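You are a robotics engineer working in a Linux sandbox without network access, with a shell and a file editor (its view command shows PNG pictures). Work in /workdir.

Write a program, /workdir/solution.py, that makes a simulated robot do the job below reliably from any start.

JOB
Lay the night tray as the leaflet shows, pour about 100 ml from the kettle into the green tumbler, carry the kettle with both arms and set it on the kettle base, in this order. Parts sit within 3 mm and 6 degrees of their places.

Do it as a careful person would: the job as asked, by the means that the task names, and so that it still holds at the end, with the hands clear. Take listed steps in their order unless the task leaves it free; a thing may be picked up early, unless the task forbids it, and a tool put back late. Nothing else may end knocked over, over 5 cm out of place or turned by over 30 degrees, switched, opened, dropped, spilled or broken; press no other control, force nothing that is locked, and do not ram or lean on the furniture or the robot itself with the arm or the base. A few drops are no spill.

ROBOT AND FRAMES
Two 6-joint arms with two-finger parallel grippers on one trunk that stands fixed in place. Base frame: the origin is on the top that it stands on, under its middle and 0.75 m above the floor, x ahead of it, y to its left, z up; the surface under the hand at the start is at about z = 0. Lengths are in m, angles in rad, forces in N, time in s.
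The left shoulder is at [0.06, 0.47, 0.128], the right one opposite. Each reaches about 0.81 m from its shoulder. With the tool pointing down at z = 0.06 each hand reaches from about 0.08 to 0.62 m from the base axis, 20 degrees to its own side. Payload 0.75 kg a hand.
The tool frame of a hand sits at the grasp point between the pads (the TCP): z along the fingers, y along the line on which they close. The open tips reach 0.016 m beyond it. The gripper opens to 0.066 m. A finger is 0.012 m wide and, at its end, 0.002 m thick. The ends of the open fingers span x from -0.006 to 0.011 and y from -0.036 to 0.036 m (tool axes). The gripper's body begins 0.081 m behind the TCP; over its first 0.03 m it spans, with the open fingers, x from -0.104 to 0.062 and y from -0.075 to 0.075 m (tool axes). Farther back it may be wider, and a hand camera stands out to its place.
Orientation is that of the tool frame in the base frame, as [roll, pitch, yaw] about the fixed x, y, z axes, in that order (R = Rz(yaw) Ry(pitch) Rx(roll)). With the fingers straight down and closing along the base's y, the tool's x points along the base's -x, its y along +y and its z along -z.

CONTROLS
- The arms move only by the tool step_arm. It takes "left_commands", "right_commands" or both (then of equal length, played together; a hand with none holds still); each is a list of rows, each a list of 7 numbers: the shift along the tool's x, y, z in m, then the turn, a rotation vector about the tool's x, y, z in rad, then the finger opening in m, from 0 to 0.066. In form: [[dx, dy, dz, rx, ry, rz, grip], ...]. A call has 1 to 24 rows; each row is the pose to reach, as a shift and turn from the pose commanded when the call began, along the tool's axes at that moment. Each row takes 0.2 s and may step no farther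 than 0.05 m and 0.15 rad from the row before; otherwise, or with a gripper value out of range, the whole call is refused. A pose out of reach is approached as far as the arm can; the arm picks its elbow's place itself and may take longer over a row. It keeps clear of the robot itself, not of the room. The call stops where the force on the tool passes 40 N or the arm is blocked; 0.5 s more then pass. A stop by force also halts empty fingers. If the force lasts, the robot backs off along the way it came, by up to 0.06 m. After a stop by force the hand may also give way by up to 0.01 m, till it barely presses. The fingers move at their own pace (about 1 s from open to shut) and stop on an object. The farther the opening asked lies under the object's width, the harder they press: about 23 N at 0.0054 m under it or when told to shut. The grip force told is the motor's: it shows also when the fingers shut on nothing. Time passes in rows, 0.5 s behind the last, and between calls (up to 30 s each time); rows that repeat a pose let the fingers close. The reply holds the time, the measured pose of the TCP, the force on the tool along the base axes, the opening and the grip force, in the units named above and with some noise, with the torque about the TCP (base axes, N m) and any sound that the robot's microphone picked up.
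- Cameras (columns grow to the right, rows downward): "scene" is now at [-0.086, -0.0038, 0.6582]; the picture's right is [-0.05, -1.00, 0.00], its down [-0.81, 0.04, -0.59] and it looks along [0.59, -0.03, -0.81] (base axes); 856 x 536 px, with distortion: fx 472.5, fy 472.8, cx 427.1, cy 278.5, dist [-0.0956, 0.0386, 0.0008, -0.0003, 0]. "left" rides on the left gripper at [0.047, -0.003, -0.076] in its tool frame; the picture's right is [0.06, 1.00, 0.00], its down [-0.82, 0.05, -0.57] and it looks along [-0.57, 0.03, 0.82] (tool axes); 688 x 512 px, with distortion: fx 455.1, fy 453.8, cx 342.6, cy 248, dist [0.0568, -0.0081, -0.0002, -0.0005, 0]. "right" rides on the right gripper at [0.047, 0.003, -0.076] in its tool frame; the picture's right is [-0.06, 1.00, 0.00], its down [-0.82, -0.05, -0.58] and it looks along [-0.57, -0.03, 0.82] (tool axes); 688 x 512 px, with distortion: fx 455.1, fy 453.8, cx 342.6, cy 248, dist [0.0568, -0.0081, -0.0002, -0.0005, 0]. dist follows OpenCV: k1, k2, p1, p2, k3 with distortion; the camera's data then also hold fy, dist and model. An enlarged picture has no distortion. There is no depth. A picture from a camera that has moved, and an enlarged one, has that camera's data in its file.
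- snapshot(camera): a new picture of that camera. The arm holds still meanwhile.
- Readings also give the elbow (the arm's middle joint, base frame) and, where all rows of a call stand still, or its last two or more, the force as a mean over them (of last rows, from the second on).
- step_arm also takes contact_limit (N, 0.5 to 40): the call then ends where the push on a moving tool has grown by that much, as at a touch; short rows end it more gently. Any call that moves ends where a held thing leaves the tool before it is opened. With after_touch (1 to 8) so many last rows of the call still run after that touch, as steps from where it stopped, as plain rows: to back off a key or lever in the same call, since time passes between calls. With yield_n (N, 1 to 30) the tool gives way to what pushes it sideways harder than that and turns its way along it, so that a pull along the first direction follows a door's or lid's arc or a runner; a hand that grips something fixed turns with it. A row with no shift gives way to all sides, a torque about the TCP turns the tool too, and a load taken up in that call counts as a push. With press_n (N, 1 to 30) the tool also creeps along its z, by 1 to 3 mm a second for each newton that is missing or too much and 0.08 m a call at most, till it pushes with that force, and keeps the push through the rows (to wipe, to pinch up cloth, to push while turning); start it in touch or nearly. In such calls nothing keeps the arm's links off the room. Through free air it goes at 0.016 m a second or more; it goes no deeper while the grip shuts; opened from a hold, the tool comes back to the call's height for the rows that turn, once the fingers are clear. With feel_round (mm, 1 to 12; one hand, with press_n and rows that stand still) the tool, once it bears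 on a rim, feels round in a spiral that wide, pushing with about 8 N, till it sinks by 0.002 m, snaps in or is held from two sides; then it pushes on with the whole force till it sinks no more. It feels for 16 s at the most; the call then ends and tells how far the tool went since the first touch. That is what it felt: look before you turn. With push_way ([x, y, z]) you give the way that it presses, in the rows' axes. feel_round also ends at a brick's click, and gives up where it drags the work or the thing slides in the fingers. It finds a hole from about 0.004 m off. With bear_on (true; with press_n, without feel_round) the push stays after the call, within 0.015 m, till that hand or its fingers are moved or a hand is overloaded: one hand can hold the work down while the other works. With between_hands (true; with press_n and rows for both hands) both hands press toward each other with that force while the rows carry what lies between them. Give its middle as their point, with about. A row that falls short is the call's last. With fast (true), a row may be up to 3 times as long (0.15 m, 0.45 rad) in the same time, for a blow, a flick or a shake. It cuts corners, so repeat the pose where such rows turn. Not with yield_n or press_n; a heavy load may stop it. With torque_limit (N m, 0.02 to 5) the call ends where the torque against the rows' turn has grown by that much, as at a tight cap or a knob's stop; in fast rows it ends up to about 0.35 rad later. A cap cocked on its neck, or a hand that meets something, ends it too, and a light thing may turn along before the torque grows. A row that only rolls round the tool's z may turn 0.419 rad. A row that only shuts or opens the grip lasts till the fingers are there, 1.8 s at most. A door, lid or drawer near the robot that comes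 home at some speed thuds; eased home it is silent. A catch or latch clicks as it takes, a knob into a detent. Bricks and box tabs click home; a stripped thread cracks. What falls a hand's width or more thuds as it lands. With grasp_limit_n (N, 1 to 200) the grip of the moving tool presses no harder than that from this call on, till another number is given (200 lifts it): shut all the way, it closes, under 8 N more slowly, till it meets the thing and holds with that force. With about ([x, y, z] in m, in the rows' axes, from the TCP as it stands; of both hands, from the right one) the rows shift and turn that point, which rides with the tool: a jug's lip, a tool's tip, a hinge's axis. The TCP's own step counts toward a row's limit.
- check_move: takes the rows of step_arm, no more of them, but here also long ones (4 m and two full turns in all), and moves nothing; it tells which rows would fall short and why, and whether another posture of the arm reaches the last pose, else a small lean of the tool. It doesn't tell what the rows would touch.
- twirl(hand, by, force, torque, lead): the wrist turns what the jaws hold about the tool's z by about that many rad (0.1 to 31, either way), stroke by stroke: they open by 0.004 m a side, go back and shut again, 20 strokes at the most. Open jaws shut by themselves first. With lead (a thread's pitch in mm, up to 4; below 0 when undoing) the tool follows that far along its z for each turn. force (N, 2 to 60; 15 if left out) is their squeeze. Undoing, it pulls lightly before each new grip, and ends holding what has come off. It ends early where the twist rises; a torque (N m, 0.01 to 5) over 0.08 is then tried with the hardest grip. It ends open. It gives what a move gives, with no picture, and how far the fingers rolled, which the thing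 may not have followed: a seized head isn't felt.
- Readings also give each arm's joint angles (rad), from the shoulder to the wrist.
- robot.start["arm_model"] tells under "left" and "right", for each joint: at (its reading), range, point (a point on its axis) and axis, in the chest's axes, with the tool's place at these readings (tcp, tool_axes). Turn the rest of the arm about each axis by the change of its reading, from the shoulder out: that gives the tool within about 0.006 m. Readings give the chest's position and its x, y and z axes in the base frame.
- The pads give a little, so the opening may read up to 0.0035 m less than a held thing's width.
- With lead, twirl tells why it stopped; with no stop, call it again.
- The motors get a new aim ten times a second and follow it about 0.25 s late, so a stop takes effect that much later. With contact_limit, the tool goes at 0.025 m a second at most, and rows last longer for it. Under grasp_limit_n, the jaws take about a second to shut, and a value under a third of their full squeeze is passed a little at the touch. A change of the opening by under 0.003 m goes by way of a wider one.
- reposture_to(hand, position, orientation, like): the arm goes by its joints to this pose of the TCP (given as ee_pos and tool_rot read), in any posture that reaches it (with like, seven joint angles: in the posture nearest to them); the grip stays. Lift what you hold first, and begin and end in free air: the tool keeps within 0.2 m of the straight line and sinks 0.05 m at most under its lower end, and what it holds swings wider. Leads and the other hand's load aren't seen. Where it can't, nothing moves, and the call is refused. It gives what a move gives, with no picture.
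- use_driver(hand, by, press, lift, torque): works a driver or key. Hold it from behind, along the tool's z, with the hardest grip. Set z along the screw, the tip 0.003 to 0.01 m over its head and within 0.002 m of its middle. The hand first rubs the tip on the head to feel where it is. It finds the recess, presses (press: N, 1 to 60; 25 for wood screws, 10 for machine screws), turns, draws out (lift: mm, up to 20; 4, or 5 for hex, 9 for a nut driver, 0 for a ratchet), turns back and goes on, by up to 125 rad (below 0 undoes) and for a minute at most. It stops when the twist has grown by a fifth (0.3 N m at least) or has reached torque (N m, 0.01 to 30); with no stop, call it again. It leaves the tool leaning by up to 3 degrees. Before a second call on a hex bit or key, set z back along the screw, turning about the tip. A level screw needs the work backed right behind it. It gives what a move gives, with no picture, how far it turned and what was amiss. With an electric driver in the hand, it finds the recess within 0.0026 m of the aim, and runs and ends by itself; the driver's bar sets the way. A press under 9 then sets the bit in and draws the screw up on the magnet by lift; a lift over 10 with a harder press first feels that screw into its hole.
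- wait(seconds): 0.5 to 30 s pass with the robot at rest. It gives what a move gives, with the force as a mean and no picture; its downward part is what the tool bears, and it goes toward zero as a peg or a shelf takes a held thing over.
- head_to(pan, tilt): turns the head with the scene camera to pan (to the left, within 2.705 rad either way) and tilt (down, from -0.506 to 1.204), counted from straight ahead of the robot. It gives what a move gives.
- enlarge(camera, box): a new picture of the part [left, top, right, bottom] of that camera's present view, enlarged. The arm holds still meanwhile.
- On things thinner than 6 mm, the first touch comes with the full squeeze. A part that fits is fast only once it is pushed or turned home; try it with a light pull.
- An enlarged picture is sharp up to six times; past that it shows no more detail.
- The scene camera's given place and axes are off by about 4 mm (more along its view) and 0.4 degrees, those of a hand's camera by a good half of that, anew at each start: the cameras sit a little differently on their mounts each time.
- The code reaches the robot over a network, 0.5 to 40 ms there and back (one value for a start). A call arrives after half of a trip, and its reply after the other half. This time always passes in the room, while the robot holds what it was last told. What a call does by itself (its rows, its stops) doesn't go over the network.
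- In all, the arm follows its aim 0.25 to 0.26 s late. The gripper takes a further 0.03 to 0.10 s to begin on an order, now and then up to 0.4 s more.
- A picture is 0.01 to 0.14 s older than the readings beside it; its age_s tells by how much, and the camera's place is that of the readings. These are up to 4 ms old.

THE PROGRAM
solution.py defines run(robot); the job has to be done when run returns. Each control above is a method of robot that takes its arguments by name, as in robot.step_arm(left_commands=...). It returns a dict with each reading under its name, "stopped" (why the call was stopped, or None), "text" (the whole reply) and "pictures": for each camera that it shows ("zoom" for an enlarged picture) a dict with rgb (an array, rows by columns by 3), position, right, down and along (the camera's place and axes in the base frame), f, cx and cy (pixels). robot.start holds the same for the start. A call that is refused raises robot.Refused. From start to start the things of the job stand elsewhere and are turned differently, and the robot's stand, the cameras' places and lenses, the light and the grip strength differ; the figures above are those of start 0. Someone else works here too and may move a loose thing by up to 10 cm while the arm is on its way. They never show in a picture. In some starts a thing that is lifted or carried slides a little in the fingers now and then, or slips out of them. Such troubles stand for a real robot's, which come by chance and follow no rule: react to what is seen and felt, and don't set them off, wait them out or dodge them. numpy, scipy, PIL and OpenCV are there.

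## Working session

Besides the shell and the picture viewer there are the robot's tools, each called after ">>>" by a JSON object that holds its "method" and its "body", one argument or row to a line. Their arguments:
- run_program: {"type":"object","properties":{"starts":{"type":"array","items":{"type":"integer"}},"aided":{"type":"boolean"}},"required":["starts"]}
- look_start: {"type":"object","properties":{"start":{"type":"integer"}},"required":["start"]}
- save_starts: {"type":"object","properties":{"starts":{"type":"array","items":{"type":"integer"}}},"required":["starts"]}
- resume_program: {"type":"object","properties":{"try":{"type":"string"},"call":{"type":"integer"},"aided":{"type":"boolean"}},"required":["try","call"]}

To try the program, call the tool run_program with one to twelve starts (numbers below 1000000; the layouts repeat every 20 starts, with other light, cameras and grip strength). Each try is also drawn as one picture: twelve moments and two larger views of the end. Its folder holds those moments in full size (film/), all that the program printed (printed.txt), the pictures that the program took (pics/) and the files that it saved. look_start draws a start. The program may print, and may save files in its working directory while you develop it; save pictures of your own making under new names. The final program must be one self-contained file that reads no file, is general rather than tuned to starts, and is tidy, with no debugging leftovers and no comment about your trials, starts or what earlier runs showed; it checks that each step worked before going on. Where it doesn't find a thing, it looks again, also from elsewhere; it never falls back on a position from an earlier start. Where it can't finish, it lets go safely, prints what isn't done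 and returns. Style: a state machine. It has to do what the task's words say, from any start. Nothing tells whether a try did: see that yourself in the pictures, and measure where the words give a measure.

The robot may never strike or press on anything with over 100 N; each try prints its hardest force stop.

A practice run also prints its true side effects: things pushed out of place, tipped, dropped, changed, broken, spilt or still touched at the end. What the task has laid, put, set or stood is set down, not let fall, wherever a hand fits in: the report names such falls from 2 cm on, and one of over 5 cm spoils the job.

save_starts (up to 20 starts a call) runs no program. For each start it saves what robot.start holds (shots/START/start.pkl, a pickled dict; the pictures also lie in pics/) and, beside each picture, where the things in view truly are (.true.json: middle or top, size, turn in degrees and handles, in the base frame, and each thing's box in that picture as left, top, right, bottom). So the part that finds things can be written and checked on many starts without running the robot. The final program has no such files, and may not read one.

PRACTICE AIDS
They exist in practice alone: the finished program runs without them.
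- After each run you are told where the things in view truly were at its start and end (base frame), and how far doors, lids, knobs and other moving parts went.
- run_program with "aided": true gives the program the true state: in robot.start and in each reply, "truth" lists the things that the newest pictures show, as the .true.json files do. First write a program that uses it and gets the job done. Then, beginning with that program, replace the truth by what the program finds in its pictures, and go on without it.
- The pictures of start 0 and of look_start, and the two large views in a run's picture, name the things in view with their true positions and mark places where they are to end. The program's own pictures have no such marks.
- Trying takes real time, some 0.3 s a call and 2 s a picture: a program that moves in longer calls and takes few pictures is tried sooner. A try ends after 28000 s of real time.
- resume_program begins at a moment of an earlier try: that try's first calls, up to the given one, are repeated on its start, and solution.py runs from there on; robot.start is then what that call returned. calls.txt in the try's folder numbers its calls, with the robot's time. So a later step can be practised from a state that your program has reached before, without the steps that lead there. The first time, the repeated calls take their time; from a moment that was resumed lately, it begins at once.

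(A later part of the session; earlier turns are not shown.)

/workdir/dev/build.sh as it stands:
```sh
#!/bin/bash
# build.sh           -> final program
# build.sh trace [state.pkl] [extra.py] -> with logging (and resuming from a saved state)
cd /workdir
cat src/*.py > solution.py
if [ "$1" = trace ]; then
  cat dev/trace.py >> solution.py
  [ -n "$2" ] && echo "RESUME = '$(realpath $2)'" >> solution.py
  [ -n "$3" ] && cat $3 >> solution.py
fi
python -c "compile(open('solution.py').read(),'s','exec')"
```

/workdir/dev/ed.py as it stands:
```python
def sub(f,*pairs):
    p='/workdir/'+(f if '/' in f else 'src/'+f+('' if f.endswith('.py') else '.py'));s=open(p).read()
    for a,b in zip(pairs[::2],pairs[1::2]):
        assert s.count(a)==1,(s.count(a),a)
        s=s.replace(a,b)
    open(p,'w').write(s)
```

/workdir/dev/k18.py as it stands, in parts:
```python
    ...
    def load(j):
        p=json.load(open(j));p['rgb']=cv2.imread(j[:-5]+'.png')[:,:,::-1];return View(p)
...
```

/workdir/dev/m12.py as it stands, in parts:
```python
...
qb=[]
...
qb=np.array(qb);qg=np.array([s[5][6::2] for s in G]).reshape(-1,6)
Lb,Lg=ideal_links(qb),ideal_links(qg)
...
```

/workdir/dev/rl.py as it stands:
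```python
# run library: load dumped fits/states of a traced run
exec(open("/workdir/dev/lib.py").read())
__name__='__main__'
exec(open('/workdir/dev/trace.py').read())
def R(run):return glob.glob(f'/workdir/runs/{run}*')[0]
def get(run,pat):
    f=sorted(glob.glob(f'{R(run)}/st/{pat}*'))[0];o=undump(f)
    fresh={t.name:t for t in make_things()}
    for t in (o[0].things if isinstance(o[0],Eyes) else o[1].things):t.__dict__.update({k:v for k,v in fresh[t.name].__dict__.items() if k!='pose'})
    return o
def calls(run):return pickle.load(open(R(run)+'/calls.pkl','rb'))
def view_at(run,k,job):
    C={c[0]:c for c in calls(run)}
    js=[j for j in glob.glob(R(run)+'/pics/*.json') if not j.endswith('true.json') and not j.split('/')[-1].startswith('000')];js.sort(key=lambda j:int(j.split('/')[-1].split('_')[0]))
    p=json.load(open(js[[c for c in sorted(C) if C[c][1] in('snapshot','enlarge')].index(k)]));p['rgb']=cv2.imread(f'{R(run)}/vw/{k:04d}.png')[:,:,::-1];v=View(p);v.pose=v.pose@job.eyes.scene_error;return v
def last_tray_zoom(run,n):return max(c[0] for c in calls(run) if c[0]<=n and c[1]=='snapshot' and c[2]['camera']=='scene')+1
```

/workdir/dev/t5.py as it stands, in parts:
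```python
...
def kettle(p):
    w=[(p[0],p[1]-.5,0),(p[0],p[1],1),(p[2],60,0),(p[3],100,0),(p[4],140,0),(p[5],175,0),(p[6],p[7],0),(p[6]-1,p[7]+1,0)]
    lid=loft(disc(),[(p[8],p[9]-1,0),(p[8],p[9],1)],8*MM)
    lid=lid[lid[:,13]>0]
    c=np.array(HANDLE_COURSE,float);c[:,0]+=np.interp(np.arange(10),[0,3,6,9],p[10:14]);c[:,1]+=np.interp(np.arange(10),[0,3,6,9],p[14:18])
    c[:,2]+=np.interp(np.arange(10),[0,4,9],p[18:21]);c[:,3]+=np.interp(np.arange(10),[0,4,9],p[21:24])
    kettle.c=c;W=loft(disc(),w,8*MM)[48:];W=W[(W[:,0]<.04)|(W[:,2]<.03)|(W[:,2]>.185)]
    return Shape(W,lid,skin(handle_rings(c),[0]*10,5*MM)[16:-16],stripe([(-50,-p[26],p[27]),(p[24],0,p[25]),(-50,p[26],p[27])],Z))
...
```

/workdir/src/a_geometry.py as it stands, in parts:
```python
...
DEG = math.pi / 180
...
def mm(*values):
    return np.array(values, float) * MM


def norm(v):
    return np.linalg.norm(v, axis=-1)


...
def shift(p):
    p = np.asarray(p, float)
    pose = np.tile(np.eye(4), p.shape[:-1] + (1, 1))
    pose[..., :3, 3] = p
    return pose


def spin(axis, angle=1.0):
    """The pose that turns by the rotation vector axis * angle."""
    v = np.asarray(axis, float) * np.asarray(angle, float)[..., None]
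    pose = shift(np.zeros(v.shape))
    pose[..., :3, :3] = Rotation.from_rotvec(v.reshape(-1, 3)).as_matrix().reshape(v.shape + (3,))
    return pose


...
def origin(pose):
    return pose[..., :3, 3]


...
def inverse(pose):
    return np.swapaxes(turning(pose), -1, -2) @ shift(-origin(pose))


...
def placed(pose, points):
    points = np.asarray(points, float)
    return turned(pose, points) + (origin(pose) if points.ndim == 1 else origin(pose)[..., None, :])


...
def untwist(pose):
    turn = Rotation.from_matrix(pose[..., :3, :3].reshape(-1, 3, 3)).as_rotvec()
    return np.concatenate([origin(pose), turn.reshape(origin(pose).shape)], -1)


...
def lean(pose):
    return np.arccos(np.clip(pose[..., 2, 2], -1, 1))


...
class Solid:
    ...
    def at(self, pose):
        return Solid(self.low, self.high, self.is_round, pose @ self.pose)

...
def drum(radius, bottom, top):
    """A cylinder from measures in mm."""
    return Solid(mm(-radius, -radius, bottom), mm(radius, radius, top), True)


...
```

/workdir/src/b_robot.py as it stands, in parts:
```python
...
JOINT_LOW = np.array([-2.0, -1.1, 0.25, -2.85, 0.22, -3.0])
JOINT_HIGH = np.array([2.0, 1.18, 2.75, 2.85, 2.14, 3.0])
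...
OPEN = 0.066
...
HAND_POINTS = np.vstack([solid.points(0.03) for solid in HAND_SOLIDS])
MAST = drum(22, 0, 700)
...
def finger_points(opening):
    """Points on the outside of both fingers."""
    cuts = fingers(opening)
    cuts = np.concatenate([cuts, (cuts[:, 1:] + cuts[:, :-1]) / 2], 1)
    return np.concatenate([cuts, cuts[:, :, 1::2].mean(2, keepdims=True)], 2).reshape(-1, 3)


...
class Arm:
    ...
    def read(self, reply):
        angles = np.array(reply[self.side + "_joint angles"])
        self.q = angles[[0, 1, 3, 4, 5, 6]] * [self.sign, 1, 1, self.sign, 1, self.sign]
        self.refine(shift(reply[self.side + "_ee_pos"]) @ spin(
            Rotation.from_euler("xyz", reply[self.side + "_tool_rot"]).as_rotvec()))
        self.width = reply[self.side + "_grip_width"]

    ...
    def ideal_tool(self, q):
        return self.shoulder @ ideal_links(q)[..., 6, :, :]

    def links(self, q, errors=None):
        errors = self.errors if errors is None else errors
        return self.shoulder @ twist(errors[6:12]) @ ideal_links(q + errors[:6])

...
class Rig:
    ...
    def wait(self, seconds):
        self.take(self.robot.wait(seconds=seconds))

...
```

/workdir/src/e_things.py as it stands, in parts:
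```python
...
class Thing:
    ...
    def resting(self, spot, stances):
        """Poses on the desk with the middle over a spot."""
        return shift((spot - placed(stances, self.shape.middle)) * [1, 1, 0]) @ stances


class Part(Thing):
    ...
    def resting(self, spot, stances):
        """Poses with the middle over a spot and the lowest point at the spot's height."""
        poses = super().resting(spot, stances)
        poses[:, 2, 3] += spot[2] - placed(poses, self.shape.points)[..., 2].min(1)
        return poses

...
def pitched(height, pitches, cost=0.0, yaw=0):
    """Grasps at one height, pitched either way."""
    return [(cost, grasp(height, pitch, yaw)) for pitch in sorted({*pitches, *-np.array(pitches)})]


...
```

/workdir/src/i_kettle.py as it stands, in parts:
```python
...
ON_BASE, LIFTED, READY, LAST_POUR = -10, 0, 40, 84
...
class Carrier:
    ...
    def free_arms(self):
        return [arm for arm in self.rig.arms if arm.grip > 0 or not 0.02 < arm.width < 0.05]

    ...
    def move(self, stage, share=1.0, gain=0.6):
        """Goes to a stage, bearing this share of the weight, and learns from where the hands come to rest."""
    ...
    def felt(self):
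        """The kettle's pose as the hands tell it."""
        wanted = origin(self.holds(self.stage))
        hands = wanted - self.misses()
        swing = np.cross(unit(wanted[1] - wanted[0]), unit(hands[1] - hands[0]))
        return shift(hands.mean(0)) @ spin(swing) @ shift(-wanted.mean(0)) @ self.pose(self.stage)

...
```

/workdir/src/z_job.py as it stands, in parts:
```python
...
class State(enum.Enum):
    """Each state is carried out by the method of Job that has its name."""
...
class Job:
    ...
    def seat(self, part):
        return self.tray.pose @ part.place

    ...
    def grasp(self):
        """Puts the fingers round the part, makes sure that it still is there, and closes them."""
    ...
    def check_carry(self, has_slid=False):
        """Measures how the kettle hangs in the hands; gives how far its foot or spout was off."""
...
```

```bash
cd /workdir; cat > dev/m13.py <<'E'
exec(open('/workdir/dev/m12.py').read().split('P0=')[0])
rng=np.random.default_rng(0)
up=shift(mm(0,0,128))
def box(x0,x1,y,z0,z1):
    g=np.array(list(itertools.product(np.linspace(x0,x1,9),np.linspace(-y,y,9),(z0,z1))));return g[(np.abs(g[:,1])>y-1e-6)|(g[:,0]<x0+1e-6)|(g[:,0]>x1-1e-6)|(g[:,2]==z1)]
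def sd(p,kind,v):
    if kind=='drum': d=np.stack([norm(p[...,:2])-v[0],p[...,2]-v[1]],-1)
    else: d=np.stack([p[...,0]-v[0],p[...,2]-v[1],np.abs(p[...,1])-v[2]],-1)
    return norm(np.maximum(d,0))+np.minimum(d.max(-1),0)
for frame_,kind in (('world','drum'),('waist','box'),('upper','box')):
    Tb,Tg=[up@{'world':np.eye(4),'waist':inverse(L[:,0]),'upper':inverse(L[:,1])}[frame_]@L[:,6] for L in (Lb,Lg)]
    def res(v):
        P=box(v[3],v[4],v[5],v[6]-.03,v[6])
        db,dg=[sd(placed(T,P),kind,v).min(-1) for T in (Tb,Tg)]
        return np.r_[np.r_[db,np.minimum(dg,0)]*1e3,(v[3:]-[-.104,.062,.075,-.081])*100]
    fits=[least_squares(res,np.r_[rng.uniform(.06,.12),rng.uniform(.14,.2),rng.uniform(.05,.1),-.104,.062,.075,-.081],x_scale=.01,max_nfev=30,loss='soft_l1',f_scale=2) for _ in range(4)]
    f=min(fits,key=lambda f:f.cost);r=res(f.x)[:-4]
    print(frame_,round(f.cost),f.x*1e3,'rms %.1f'%r[:len(qb)].std(),'range',r[:len(qb)].min().round(1),r[:len(qb)].max().round(1),'ok viol',r[len(qb):].min().round(1),flush=True)
E
timeout 400 python dev/m13.py; sed -n 120,192p src/a_geometry.py
```

```text
world 524 [ 135.4  132.2 -174.9   -8.3    7.    32.3  -41. ] rms 6.2 range -16.8 15.1 ok viol -0.6
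waist 491 [129.1 143.6  42.  -19.   14.1  36.1 -50. ] rms 5.4 range -12.1 11.1 ok viol -2.8
upper 44 [ 190.7  278.2    0.3  -23.5   20.4   27.1 -124.7] rms 0.6 range -0.3 3.3 ok viol -0.3

def levelled(pose):
    """The pose turned the short way until its z points up."""
    return shift(origin(pose)) @ spin(unit(np.cross(pose[..., :3, 2], Z)), lean(pose)) @ turning(pose)


def standing(pose):
    """The pose set upright on the desk."""
    return shift(-pose[2, 3] * Z) @ levelled(pose)


def circle(count):
    angle = (np.arange(count) + 0.5) * 2 * math.pi / count
    return np.stack([np.cos(angle), np.sin(angle), 0 * angle], -1)


def lattice(low, high, spacing):
    """Points on the faces of a box."""
    axes = [np.linspace(a, b, 1 + max(1, math.ceil((b - a) / spacing))) for a, b in zip(low, high)]
    points = np.array(list(itertools.product(*axes)))
    return points[((points == low) | (points == high)).any(1)]


class Solid:
    """A box, or the upright cylinder that fills it."""

    def __init__(self, low, high, is_round=False, pose=np.eye(4)):
        self.low, self.high, self.is_round, self.pose = np.array(low), np.array(high), is_round, pose

    def at(self, pose):
        return Solid(self.low, self.high, self.is_round, pose @ self.pose)

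    def distance(self, points):
        half = (self.high - self.low) / 2
        local = np.abs(placed(inverse(self.pose), points) - self.low - half)
        if self.is_round:
            beyond = [np.hypot(local[..., 0], local[..., 1]) - half[0], local[..., 2] - half[2]]
        else:
            beyond = [local[..., k] - half[k] for k in range(3)]
        outside = np.sqrt(sum(np.maximum(b, 0) ** 2 for b in beyond))
        return outside + np.minimum(np.maximum.reduce(beyond), 0)

    def points(self, spacing=1.0):
        if not self.is_round:
            return placed(self.pose, lattice(self.low, self.high, spacing))
        half = (self.high - self.low) / 2
        heights = np.linspace(-half[2], half[2], 1 + math.ceil(2 * half[2] / spacing))
        rings = circle(20) * half[0] + heights[:, None, None] * Z
        return placed(self.pose, rings.reshape(-1, 3) + self.low + half)


def block(length, width, bottom, top, x=0, y=0):
    """A box from measures in mm."""
    return Solid(mm(x - length / 2, y - width / 2, bottom), mm(x + length / 2, y + width / 2, top))


def drum(radius, bottom, top):
    """A cylinder from measures in mm."""
    return Solid(mm(-radius, -radius, bottom), mm(radius, radius, top), True)


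def clearance(points, solids, radius=0.0, most=0.1):
    """The least distance from each set of balls to the solids, as far as it is under the most."""
    sets = points.reshape((-1,) + points.shape[-2:])
    middles = sets.mean(1)
    spans = norm(sets - middles[:, None]).max(1)
    least = np.full(len(sets), most + radius)
    for solid in solids:
        near = solid.distance(middles) - spans < least
        least[near] = np.minimum(least[near], solid.distance(sets[near]).min(1))
    return least.reshape(points.shape[:-2]) - radius
```

```bash
cd /workdir; cat > dev/m13.py <<'E'
exec(open('/workdir/dev/m12.py').read().split('P0=')[0])
up=shift(mm(0,0,128))
Tb,Tg=up@Lb[:,6],up@Lg[:,6]
ob=[s[1] for s in B];og=np.repeat([s[1] for s in G],6)
for name in ('open','told'):
    Pb,Pg=[placed(T,np.array([finger_points(OPEN if name=='open' else o) for o in O])) for T,O in ((Tb,ob),(Tg,og))]
    for kind in ('drum','box'):
        def sd(p,v):
            d=np.stack([norm(p[...,:2])-v[0],p[...,2]-v[1]],-1) if kind=='drum' else np.stack([abs(p[...,0])-v[0],abs(p[...,1])-v[2],p[...,2]-v[1]],-1)
            return (norm(np.maximum(d,0))+np.minimum(d.max(-1),0)).min(-1)
        res=lambda v:np.r_[sd(Pb,v),np.minimum(sd(Pg,v),0)]*1e3
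        f=least_squares(res,[.11,.075,.11],x_scale=.01,loss='soft_l1',f_scale=2);r=res(f.x)
        print(name,kind,round(f.cost),f.x*1e3,'rms %.1f'%r[:len(qb)].std(),'range',r[:len(qb)].min().round(1),r[:len(qb)].max().round(1),'ok viol',r[len(qb):].min().round(1))
        if name=='open' and kind=='drum':
            for k in np.argsort(-r[:len(qb)])[:12]:print('   ',r[k].round(1),origin(Tb[k])*1e3,qb[k].round(2).tolist())
E
timeout 400 python dev/m13.py
```

```text
open drum 239 [110.1  83.8 110. ] rms 3.1 range -6.9 11.8 ok viol -5.8
    11.8 [ 62.6 178.8  30. ] [0.64, -0.16, 2.65, 0.68, 0.99, -2.38]
    7.0 [130.9  84.5  88. ] [0.64, -0.38, 2.47, -0.05, 1.31, -1.32]
    4.8 [138.7  71.9  88. ] [0.65, -0.57, 2.58, -0.14, 1.17, 1.65]
    4.5 [151.4  93.4  42. ] [0.74, -0.41, 2.66, -0.21, 0.87, -0.53]
    4.5 [117.2 153.6  18. ] [0.49, -0.25, 2.71, 0.62, 0.77, -1.89]
    4.4 [-50.7 122.1  94. ] [1.88, -0.41, 2.48, 0.06, 1.41, -0.48]
    4.4 [-45.5 147.7  72. ] [1.58, -0.27, 2.48, 0.23, 1.3, -1.5]
    4.3 [154.   88.3  50. ] [1.03, -0.28, 2.61, -0.52, 1.07, -0.57]
    4.2 [  -7.9 -128.4   90. ] [-1.45, -0.36, 2.48, -0.12, 1.43, 0.48]
    4.1 [140.8 -49.7  89. ] [-0.49, -0.33, 2.45, 0.11, 1.38, 0.66]
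    4.0 [-19.6 138.9  97. ] [1.43, -0.38, 2.47, 0.2, 1.42, 0.99]
    3.8 [-15.9 124.9  94. ] [1.96, -0.38, 2.49, -0.16, 1.45, -1.03]
open box 818 [95.4 84.6 95.7] rms 6.4 range -11.1 15.2 ok viol -11.4
told drum 1268 [110.  247.7 110. ] rms 13.5 range -26.4 35.1 ok viol 0.0
told box 1352 [106.   81.3 102.5] rms 10.8 range -16.4 37.8 ok viol -13.4
```

```bash
cd /workdir; cp -r src dev/src_027; cd dev; python - <<'E'
from ed import sub
sub('b_robot', '''TRUNK = [MAST,''', '''ARM_BASES = [drum(115, 0, 90).at(shift([0.06, y, 0])) for y in (-0.47, 0.47)]  # as the robot itself has them
TRUNK = [MAST,''',
'''        its mast, and goes by the readings for that."""''', '''        its mast and the arms' bases, and goes by the readings for that."""''',
'''        tool, avoided = links[..., 6, :, :], [*solids, *keep_out]
''','''        tool, as_read, avoided = links[..., 6, :, :], self.ideal_tool(q), [*solids, *keep_out]
''',
'''             (np.concatenate(limbs, -2), avoided, 0.045), (placed(self.ideal_tool(q), HAND_POINTS), [MAST], 0.007))])''',
'''             (np.concatenate(limbs, -2), avoided, 0.045), (placed(as_read, HAND_POINTS), [MAST], 0.007),
             (placed(as_read, tips), ARM_BASES, 0.0))])''')
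E
cd ..; cat dev/ed.py dev/lib.py | head -60; ls runs/021_start*/st 2>/dev/null | grep -i choose | head -3; ls -d runs/02[0-6]*; sed -n 140,230p src/f_eyes.py
```

```text
def sub(f,*pairs):
    p='/workdir/'+(f if '/' in f else 'src/'+f+('' if f.endswith('.py') else '.py'));s=open(p).read()
    for a,b in zip(pairs[::2],pairs[1::2]):
        assert s.count(a)==1,(s.count(a),a)
        s=s.replace(a,b)
    open(p,'w').write(s)
import glob,pickle,json,time,sys
for f in sorted(glob.glob('/workdir/src/*.py')): exec(compile(open(f).read(),f,'exec'))
np.set_printoptions(precision=4,suppress=True,linewidth=170)
class Fake:
    def __init__(s,k): s.start=pickle.load(open(f'/workdir/shots/{k}/start.pkl','rb'))
def truth(k):
    th={}
    for f in glob.glob(f'/workdir/shots/{k}/pics/*.true.json'):
        for o in json.load(open(f))['things']: th.setdefault(o['name'],o)
    return th
def flat(o,z=0): return shift([o['centre'][0],o['centre'][1],z])@spin(Z,o['yaw']*DEG)
def load(k):
    f=sorted(glob.glob(f'/workdir/runs/*_start{k}/data.pkl'))[0] if isinstance(k,int) else f'/workdir/runs/{k}/data.pkl'
    return pickle.load(open(f,'rb'))
ZOOMED=[20,21,22,23,24,25,26,27,28,30,31,32,33,35,36,37,39]
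sys.path.insert(0,'/workdir');from mont import montage
def draw(view,shape,pose,im=None,col=(0,255,0),gain=1.6,sc=1):
    if im is None:
        im=np.clip(view.rgb[:,:,::-1]*gain,0,255).astype(np.uint8).copy();im[view.hidden>0]=im[view.hidden>0]//2+np.uint8([50,0,50])
        if sc!=1:im=cv2.resize(im,None,fx=sc,fy=sc,interpolation=cv2.INTER_CUBIC)
    for u in (view.outline(shape,pose)[1]+.5)*sc-.5:
        if abs(u).max()<1e4:cv2.circle(im,(int(u[0]*16),int(u[1]*16)),20,col,-1,cv2.LINE_AA,4)
    return im
def around(view,im,P,size,out=240,text=''):
    c=view.project(np.asarray(P));r=max(8,int(size/view.grain(np.asarray(P))));c=np.clip(c,0,np.array(im.shape[1::-1])-1)
    o=cv2.resize(cv2.getRectSubPix(im,(r,r),tuple(map(float,c))),(out,out),interpolation=cv2.INTER_AREA);cv2.putText(o,text,(2,14),0,.45,(0,255,255),1);return o
s0066_choose.pkl
s0099_choose.pkl
s0147_choose.pkl
runs/020_start77
runs/021_start71
runs/021_start77
runs/021_start81
runs/021_start85
runs/021_start86
runs/021_start88
runs/021_start89
runs/021_start90
runs/021_start92
runs/021_start93
runs/021_start95
runs/021_start98
runs/022_start100
runs/022_start101
runs/022_start102
runs/022_start103
runs/022_start104
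runs/022_start107
runs/022_start108
runs/022_start111
runs/022_start113
runs/022_start114
runs/022_start116
runs/022_start119
runs/023_start105
runs/023_start106
runs/023_start109
runs/023_start110
runs/023_start112
runs/023_start115
runs/023_start117
runs/023_start118
runs/023_start128
runs/023_start131
runs/023_start137
runs/023_start139
runs/024_start128
runs/024_start131
runs/025_start106
runs/025_start131
runs/026_start106
        eye, spots = origin(view.pose), DESK + thing.shape.middle[2] * Z
        alike = cv2.GaussianBlur(alike, (0, 0), 0.3 * thing.shape.size * view.focal[0] / eye[2])
        pixels = view.project(spots)
        u, v = np.rint(pixels).astype(int).clip(0, [width - 1, height - 1]).T
        view.hidden = view.robot
        sight_lines = spots[:, None] + unit(eye - spots)[:, None] * np.arange(0, 0.25, 0.04)[:, None]
        scores = alike[v, u] * view.in_sight(pixels) * (clearance(sight_lines, self.others(thing) + TRUNK[2:]) > 0)
        scores[clearance(DESK[:, None] + 0.012 * Z, self.others(thing)) < 0.002] *= 0.3
        found = []
        while len(found) < count and scores.max() > 0.02:
            found.append(DESK[scores.argmax()])
            scores[norm(DESK - found[-1]) < thing.shape.size] = 0
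        return found

    def candidates(self, thing, view):
        """Places where the view seems to show a thing, the likeliest first."""
        spots = [spot for coat in range(len(thing.tints)) for spot in self.likely_spots(thing, view, coat)]
        fits = [self.match_near(thing, view, spot, 0.7 * thing.shape.size, 4) for spot in spots]
        middles = []
        for found in sorted(fits, key=lambda found: -found.worth):
            middle = placed(found.pose, thing.shape.middle)
            if all(norm(middle - other) > 0.02 for other in middles):
                middles.append(middle)
        return middles[:3]

    def find(self, thing, view):
        """Measures a thing in enlarged pictures: first where it was, then wherever the view seems to show it."""
        radius, best = thing.shape.size + 0.025, None
        if thing.pose is not None:
            best = self.confirm(thing, self.zoom(view, thing.middle(), radius))
        if not best:
            last, thing.pose, fits = [] if thing.pose is None else [thing.middle()], None, []
            for middle in last + self.candidates(thing, view):
                fits.append(self.measure(thing, self.zoom(view, middle, radius), middle))
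                if fits[-1].worth > SURE_WORTH:
                    break
            fits = [found for found in fits if found.quality > GOOD_FIT and found.worth > LEAST_WORTH]
            best = max(fits, key=lambda found: found.worth, default=None)
        if best:
            thing.pose = best.pose
        return best

    def level_head(self, tray, view):
        """Corrects the head's camera so that the tray lies flat on the desk."""
        view = self.zoom(view, tray.middle(), tray.shape.size + 0.025)
        seen = self.match(tray, tray.pose, [view], (0.01, 0.02), (0.005, 0.003, 0.0015, 0.001)).pose
        tray.pose = standing(seen)
        self.scene_error = self.scene_error @ inverse(view.pose) @ tray.pose @ inverse(seen) @ view.pose

    def match_from_afar(self, tray, view):
        """The fit of the tray in the picture of a hand that may be centimetres from where it is read."""
        guesses = about(tray.middle(), yaws(7, 3, -6)) @ tray.pose
        guesses = [tray.pose] + search(view, tray.shape, guesses, 0.05, self.clear_view([view], tray, tray.pose))[:3]
        return max((self.match(tray, guess, [view], (0.02, 0.06), (0.016, 0.01, 0.006, 0.003, 0.002, 0.001))
                    for guess in guesses), key=lambda found: found.quality)

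    def match_resting(self, part, guess, view, play, retries=12):
        """The fit of a part in a hand's picture. A card is seen edge on: only its height tells how far off it is."""
        spread = ([play, play, 0.5 * play], 0.06) if part.can_stand else ([play, play, 1e-5], [0.05, 1e-4, 0.04])
        return self.match(part, guess, [view], spread, axes=spin(Z, heading(guess[:3, 0])), retries=retries)

    def match_before_hand(self, part, view, head):
        """The fit of a part that the hand is about to take; the head could not well tell how far off it is.

        The head tells a part's ends apart better than the hand does: only a far better fit changes them over."""
        poses = part.either_way(part.pose) if len(part.tints) == 1 else [part.pose]
        sight = unit(part.middle() - origin(head.pose)) * [1, 1, part.can_stand]
        guesses = [*combined(shift(np.outer(mm(0, 7, -7), sight)), poses),
                   *search(view, part.shape, poses, 0.012, self.clear_view([view], part, part.pose))]
        return max((self.match_resting(part, guess, view, 0.004) for guess in guesses), key=lambda found:
                   found.quality - 5 * norm(placed(found.pose, part.shape.middle) - part.middle())
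                   + 0.06 * np.sign(dot(found.pose[:3, 2], part.pose[:3, 2])))

    def match_held(self, part, arm, views):
        """The fit of a part between the fingers, where it may have slid down or swung."""
        tool = axes = arm.tool()
        spread, swings = ([0.004, 0.001, 0.004], [0.015, 0.08, 0.015]), (0, -8, 8, -17, 17, -28, 28, -42, 42)
        if not part.can_stand:  # the fingers hide a card from the head, and the hand sees only how far it has sunk
            views, axes, spread, swings = views[:1], part.pose, ([1e-5, 0.0005, 0.003], [0.005, 1e-4, 0.005]), (0,)
        found = self.match(part, part.pose, views, spread, axes=axes, retries=8)
        if found.quality < SURE_FIT + 0.05:
            guesses = [shift(mm(0, 0, -drop)) @ about(origin(tool), spin(tool[:3, 1], angle * DEG)) @ part.pose
                       for angle in swings for drop in (0, 5, 10, 15, 21, -5)]
            guesses.sort(key=lambda guess: -self.match(part, guess, views, spread, (0.004,), axes).quality)
            other = max((self.match(part, guess, views, spread, axes=axes, retries=4) for guess in guesses[:6]),
                        key=lambda other: other.quality)
            if other.quality > found.quality + 0.06 and other.seen > 0.7 * found.seen:
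                found = other
        return found
```

```bash
cd /workdir; ls runs/021_start89/st | grep choose; cat > dev/m14.py <<'E'
exec(open('/workdir/dev/rl.py').read())
np.set_printoptions(precision=1)
f=sorted(glob.glob('/workdir/runs/021_start89/st/*choose*'))
for name in f:
    _,job=get('021_start89',name.split('/')[-1][:5]+'_choose')
    if len(job.laid)==4:break
t=job.tumbler;base=(t.grasp_costs,t.grasps)
extra=pitched(88,range(60,121,15),0.9)
def lying(x,y,head):return t.resting(np.array([x,y,0.]),np.array([spin(Z,head*DEG)@spin(Y,math.pi/2)]))[0]
cases=[(0,-.331,169),(0,-.331,-11),(0.06,-.335,180),(.06,-.335,0),(.155,-.37,135),(.155,-.37,-45),(.06,.335,0),(.155,.37,45),(.12,-.32,160),(.03,-.31,120),(.19,-.44,90)]
for x,y,h in cases:
    out=[]
    for more in (0,1):
        t.grasp_costs,t.grasps=base
        if more:t.grasp_costs,t.grasps=np.r_[base[0],[c for c,_ in extra]],np.concatenate([base[1],[g for _,g in extra]])
        t.pose=lying(x,y,h);t0=time.time();m=job.planner.move(t,job.seat(t))
        out.append(m and f"{m.arm.side} c{m.cost:.1f} h{m.grasp[2,3]*1e3:.0f} roll{untwist(m.roll)[3]/DEG:.0f} lean{180-lean(m.start@m.grasp)/DEG:.0f} {time.time()-t0:.1f}s")
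    print(x,y,h,out,flush=True)
E
python dev/m14.py
```

```text
s0074_choose.pkl
s0108_choose.pkl
s0137_choose.pkl
s0172_choose.pkl
s0201_choose.pkl
s0231_choose.pkl
s0425_choose.pkl
0 -0.331 169 [None, None]
0 -0.331 -11 ['right c9.5 h28 roll-12 lean0 1.5s', 'right c9.5 h28 roll-12 lean0 1.6s']
0.06 -0.335 180 [None, None]
0.06 -0.335 0 [None, None]
0.155 -0.37 135 [None, None]
0.155 -0.37 -45 [None, None]
0.06 0.335 0 [None, None]
0.155 0.37 45 [None, None]
0.12 -0.32 160 ['right c5.8 h62 roll0 lean33 1.4s', 'right c5.1 h88 roll0 lean33 1.9s']
0.03 -0.31 120 ['right c5.3 h62 roll0 lean30 1.4s', 'right c4.6 h88 roll0 lean30 1.7s']
0.19 -0.44 90 [None, None]
```

```bash
cd /workdir; python - <<'E'
import pickle
s=pickle.load(open('shots/9/start.pkl','rb'))
m=s['arm_model']['right'];print([j.get('range') for j in (m['joints'] if isinstance(m,dict) and 'joints' in m else m.values() if isinstance(m,dict) else m) if isinstance(j,dict)])
E
cat > dev/m14.py <<'E'
exec(open('/workdir/dev/rl.py').read())
np.set_printoptions(precision=1)
_,job=get('021_start89','s0201_choose');print(len(job.laid))
t=job.tumbler;base=(t.grasp_costs,t.grasps)
extra=pitched(94,range(60,121,15),1.2)+pitched(14,range(75,121,15),1.2)
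JOINT_LOW[0],JOINT_HIGH[0]=-2.5,2.5
def lying(x,y,head):return t.resting(np.array([x,y,0.]),np.array([spin(Z,head*DEG)@spin(Y,math.pi/2)]))[0]
cases=[(0,-.331,169),(0,-.331,-11),(0.06,-.338,180),(.06,-.338,0),(.155,-.375,135),(.155,-.375,-45),(.06,.338,0),(.155,.375,45),(.03,-.338,180),(.09,-.338,180),(.12,-.345,160),(.12,-.345,-20)]
for x,y,h in cases:
    out=[]
    for more in (0,1):
        t.grasp_costs,t.grasps=base
        if more:t.grasp_costs,t.grasps=np.r_[base[0],[c for c,_ in extra]],np.concatenate([base[1],[g for _,g in extra]])
        t.pose=lying(x,y,h);t0=time.time();m=job.planner.move(t,job.seat(t))
        out.append(m and f"{m.arm.side} c{m.cost:.1f} h{m.grasp[2,3]*1e3:.0f} roll{untwist(m.roll)[3]/DEG:.0f} lean{180-lean(m.start@m.grasp)/DEG:.0f} {time.time()-t0:.1f}s")
    print(x,y,h,out,flush=True)
E
python dev/m14.py
```

```text
[]
4
0 -0.331 169 ['right c5.8 h88 roll12 lean50 1.8s', 'right c4.9 h94 roll0 lean15 2.9s']
0 -0.331 -11 ['right c6.2 h28 roll0 lean15 1.9s', 'right c6.2 h28 roll0 lean15 3.1s']
0.06 -0.338 180 [None, None]
0.06 -0.338 0 [None, None]
0.155 -0.375 135 [None, None]
0.155 -0.375 -45 [None, None]
0.06 0.338 0 [None, None]
0.155 0.375 45 [None, None]
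0.03 -0.338 180 ['right c8.9 h88 roll24 lean50 1.9s', 'right c8.9 h88 roll24 lean50 2.7s']
0.09 -0.338 180 [None, None]
0.12 -0.345 160 [None, None]
0.12 -0.345 -20 [None, None]
```

```bash
cd /workdir; python - <<'E'
import pickle
s=pickle.load(open('shots/9/start.pkl','rb'))
print(str(s['arm_model']['right'])[:420])
E
grep -n "JOINT_LOW\|JOINT_HIGH" src/*.py; cd dev; python - <<'E'
from ed import sub
sub('b_robot','np.array([-2.0, -1.1,','np.array([-2.5, -1.1,','np.array([2.0, 1.18,','np.array([2.5, 1.18,')
sub('z_job','''        """Finds how the kettle hangs now, and rights it so far that no water runs."""
        carrier = self.carrier
        self.rig.wait(0.5)
        if carrier.free_arms():
            return State.FREE_HAND
        for _ in range(2):
            self.check_carry(has_slid=True)
''','''        """Rights the kettle so far that no water runs, and finds how it hangs now.

        If it is less tilted than was thought, it may have been so at the last dry stage as well."""
        carrier = self.carrier
        if carrier.stage > self.dry_stage and not carrier.free_arms():
            carrier.move(self.dry_stage)
        self.rig.wait(0.5)
        if carrier.free_arms():
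            return State.FREE_HAND
        for _ in range(2):
            thought = lean(carrier.felt())
            self.check_carry(has_slid=True)
            self.dry_stage = max(self.dry_stage - max(thought - lean(self.kettle.pose), 0) / DEG, READY)
''')
E
cd ..; dev/build.sh trace
```

```text
{'at': [0.00105, -0.33598, 0.0, 1.58424, -0.00192, 1.90101, 0.0], 'range': [[-3.05433, 3.05433], [-1.81514, 1.22173], [0.0, 0.0], [0.03491, 3.10669], [-3.05433, 3.05433], [-1.8326, 2.19911], [-3.05433, 3.05433]], 'point': [[0.06, -0.47, -0.048], [0.06, -0.47, 0.0], [0.06, -0.47, 0.0], [0.0173, -0.47, 0.3029], [0.207, -0.4698, 0.3663], [0.3018, -0.4698, 0.398], [0.301, -0.4699, 0.2933]], 'axis': [[0.0, 0.0, 1.0], [-0.
src/b_robot.py:5:JOINT_LOW = np.array([-2.0, -1.1, 0.25, -2.85, 0.22, -3.0])
src/b_robot.py:6:JOINT_HIGH = np.array([2.0, 1.18, 2.75, 2.85, 2.14, 3.0])
src/b_robot.py:136:        room = np.minimum(q - JOINT_LOW, JOINT_HIGH - q).min(-1)
```

>>> {"method": "run_program", "body": {
  "starts": [159],
  "aided": true
}}

```text
start 159: the program ran to its end; ended at 842 s after 625 calls; force stops 0; side effects: none; picture: runs/029_start159/film.png
truly, at the start (base frame, m): bamboo night tray middle [0.225, 0.111, 0.008], turned -102.0 degrees; green tumbler middle [0.265, -0.09, 0.063], turned -90.0 degrees; camomile tin middle [0.388, -0.107, 0.022], turned 133.0 degrees; mini honey jar middle [0.365, -0.06, 0.023], turned -43.0 degrees; card holder middle [0.347, -0.365, 0.015], turned 95.0 degrees; good night card middle [0.305, -0.27, 0.038], turned -90.0 degrees; kettle middle [0.482, 0.208, 0.108], turned -93.0 degrees; kettle base middle [0.483, 0.235, 0.012], turned -93.0 degrees; kettle switch middle [0.478, 0.134, 0.197], turned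 to 0.0 degrees (shut 0.0, open 14.0); mug middle [0.26, -0.495, 0.043], turned -125.0 degrees; kettle lid middle [0.484, 0.236, 0.192], turned to -0.0 degrees (shut 0.0, open 80.0); lid middle [0.535, -0.67, 0.21], turned -80.0 degrees; mug middle [0.3, -0.635, 0.043], turned -140.0 degrees; night tray leaflet middle [0.512, -0.325, 0.133], turned -90.0 degrees; sugar pot middle [0.425, -0.595, 0.021], turned -90.0 degrees; still water bottle middle [0.535, -0.67, 0.107], turned -80.0 degrees
truly, at the end (base frame, m): bamboo night tray middle [0.226, 0.11, 0.008], turned -102.0 degrees; green tumbler middle [0.241, 0.183, 0.06], turned -95.0 degrees; camomile tin middle [0.248, 0.097, 0.036], turned -102.0 degrees; mini honey jar middle [0.233, 0.021, 0.028], turned -102.0 degrees; card holder middle [0.182, 0.068, 0.02], turned 78.0 degrees; good night card middle [0.181, 0.068, 0.049], turned -102.0 degrees; kettle middle [0.482, 0.208, 0.108], turned -93.0 degrees; kettle base middle [0.484, 0.236, 0.012], turned -93.0 degrees; spray trigger middle [0.431, 0.516, 0.167], turned to -0.0 degrees (shut 0.0, open 20.0); mug middle [0.26, -0.495, 0.043], turned -125.0 degrees; kettle lid middle [0.484, 0.235, 0.192], turned to -0.0 degrees (shut 0.0, open 80.0); glass middle [0.405, 0.394, 0.05], turned -70.0 degrees; spray bottle middle [0.411, 0.507, 0.103], turned -156.0 degrees; night board middle [0.265, -0.185, 0.011], turned -90.0 degrees; coiled cord middle [0.423, 0.691, 0.264]; kettle switch middle [0.478, 0.133, 0.197], turned to 0.0 degrees (shut 0.0, open 14.0)
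truly, parts that move: kettle switch turns from 0 (shut) to 14 (open) degrees: 0 at the start, 0 to 0 on the way, 0 at the end; kettle lid turns from 0 (shut) to 80 (open) degrees: -0 at the start, -0 to -0 on the way, -0 at the end; spray trigger turns from 0 (shut) to 20 (open) degrees: -0 at the start, -0 to -0 on the way, -0 at the end; hair dryer switch slides from 0 (shut) to 12 (open) mm: -0 at the start, -0 to -0 on the way, -0 at the end; left desk drawer slides from 0 (shut) to 350 (open) mm: 0 at the start, 0 to 0 on the way, 0 at the end; middle desk drawer slides from 0 (shut) to 350 (open) mm: 0 at the start, 0 to 0 on the way, 0 at the end; kettle socket switch turns from 0 (shut) to 14 (open) degrees: 14 at the start, 14 to 14 on the way, 14 at the end
carry: stopped in row 6 (right hand): the held thing left the tool; the commanded pose is now the measured one
bring_kettle: the kettle has slid in the hands
105 ml are in the tumbler
```

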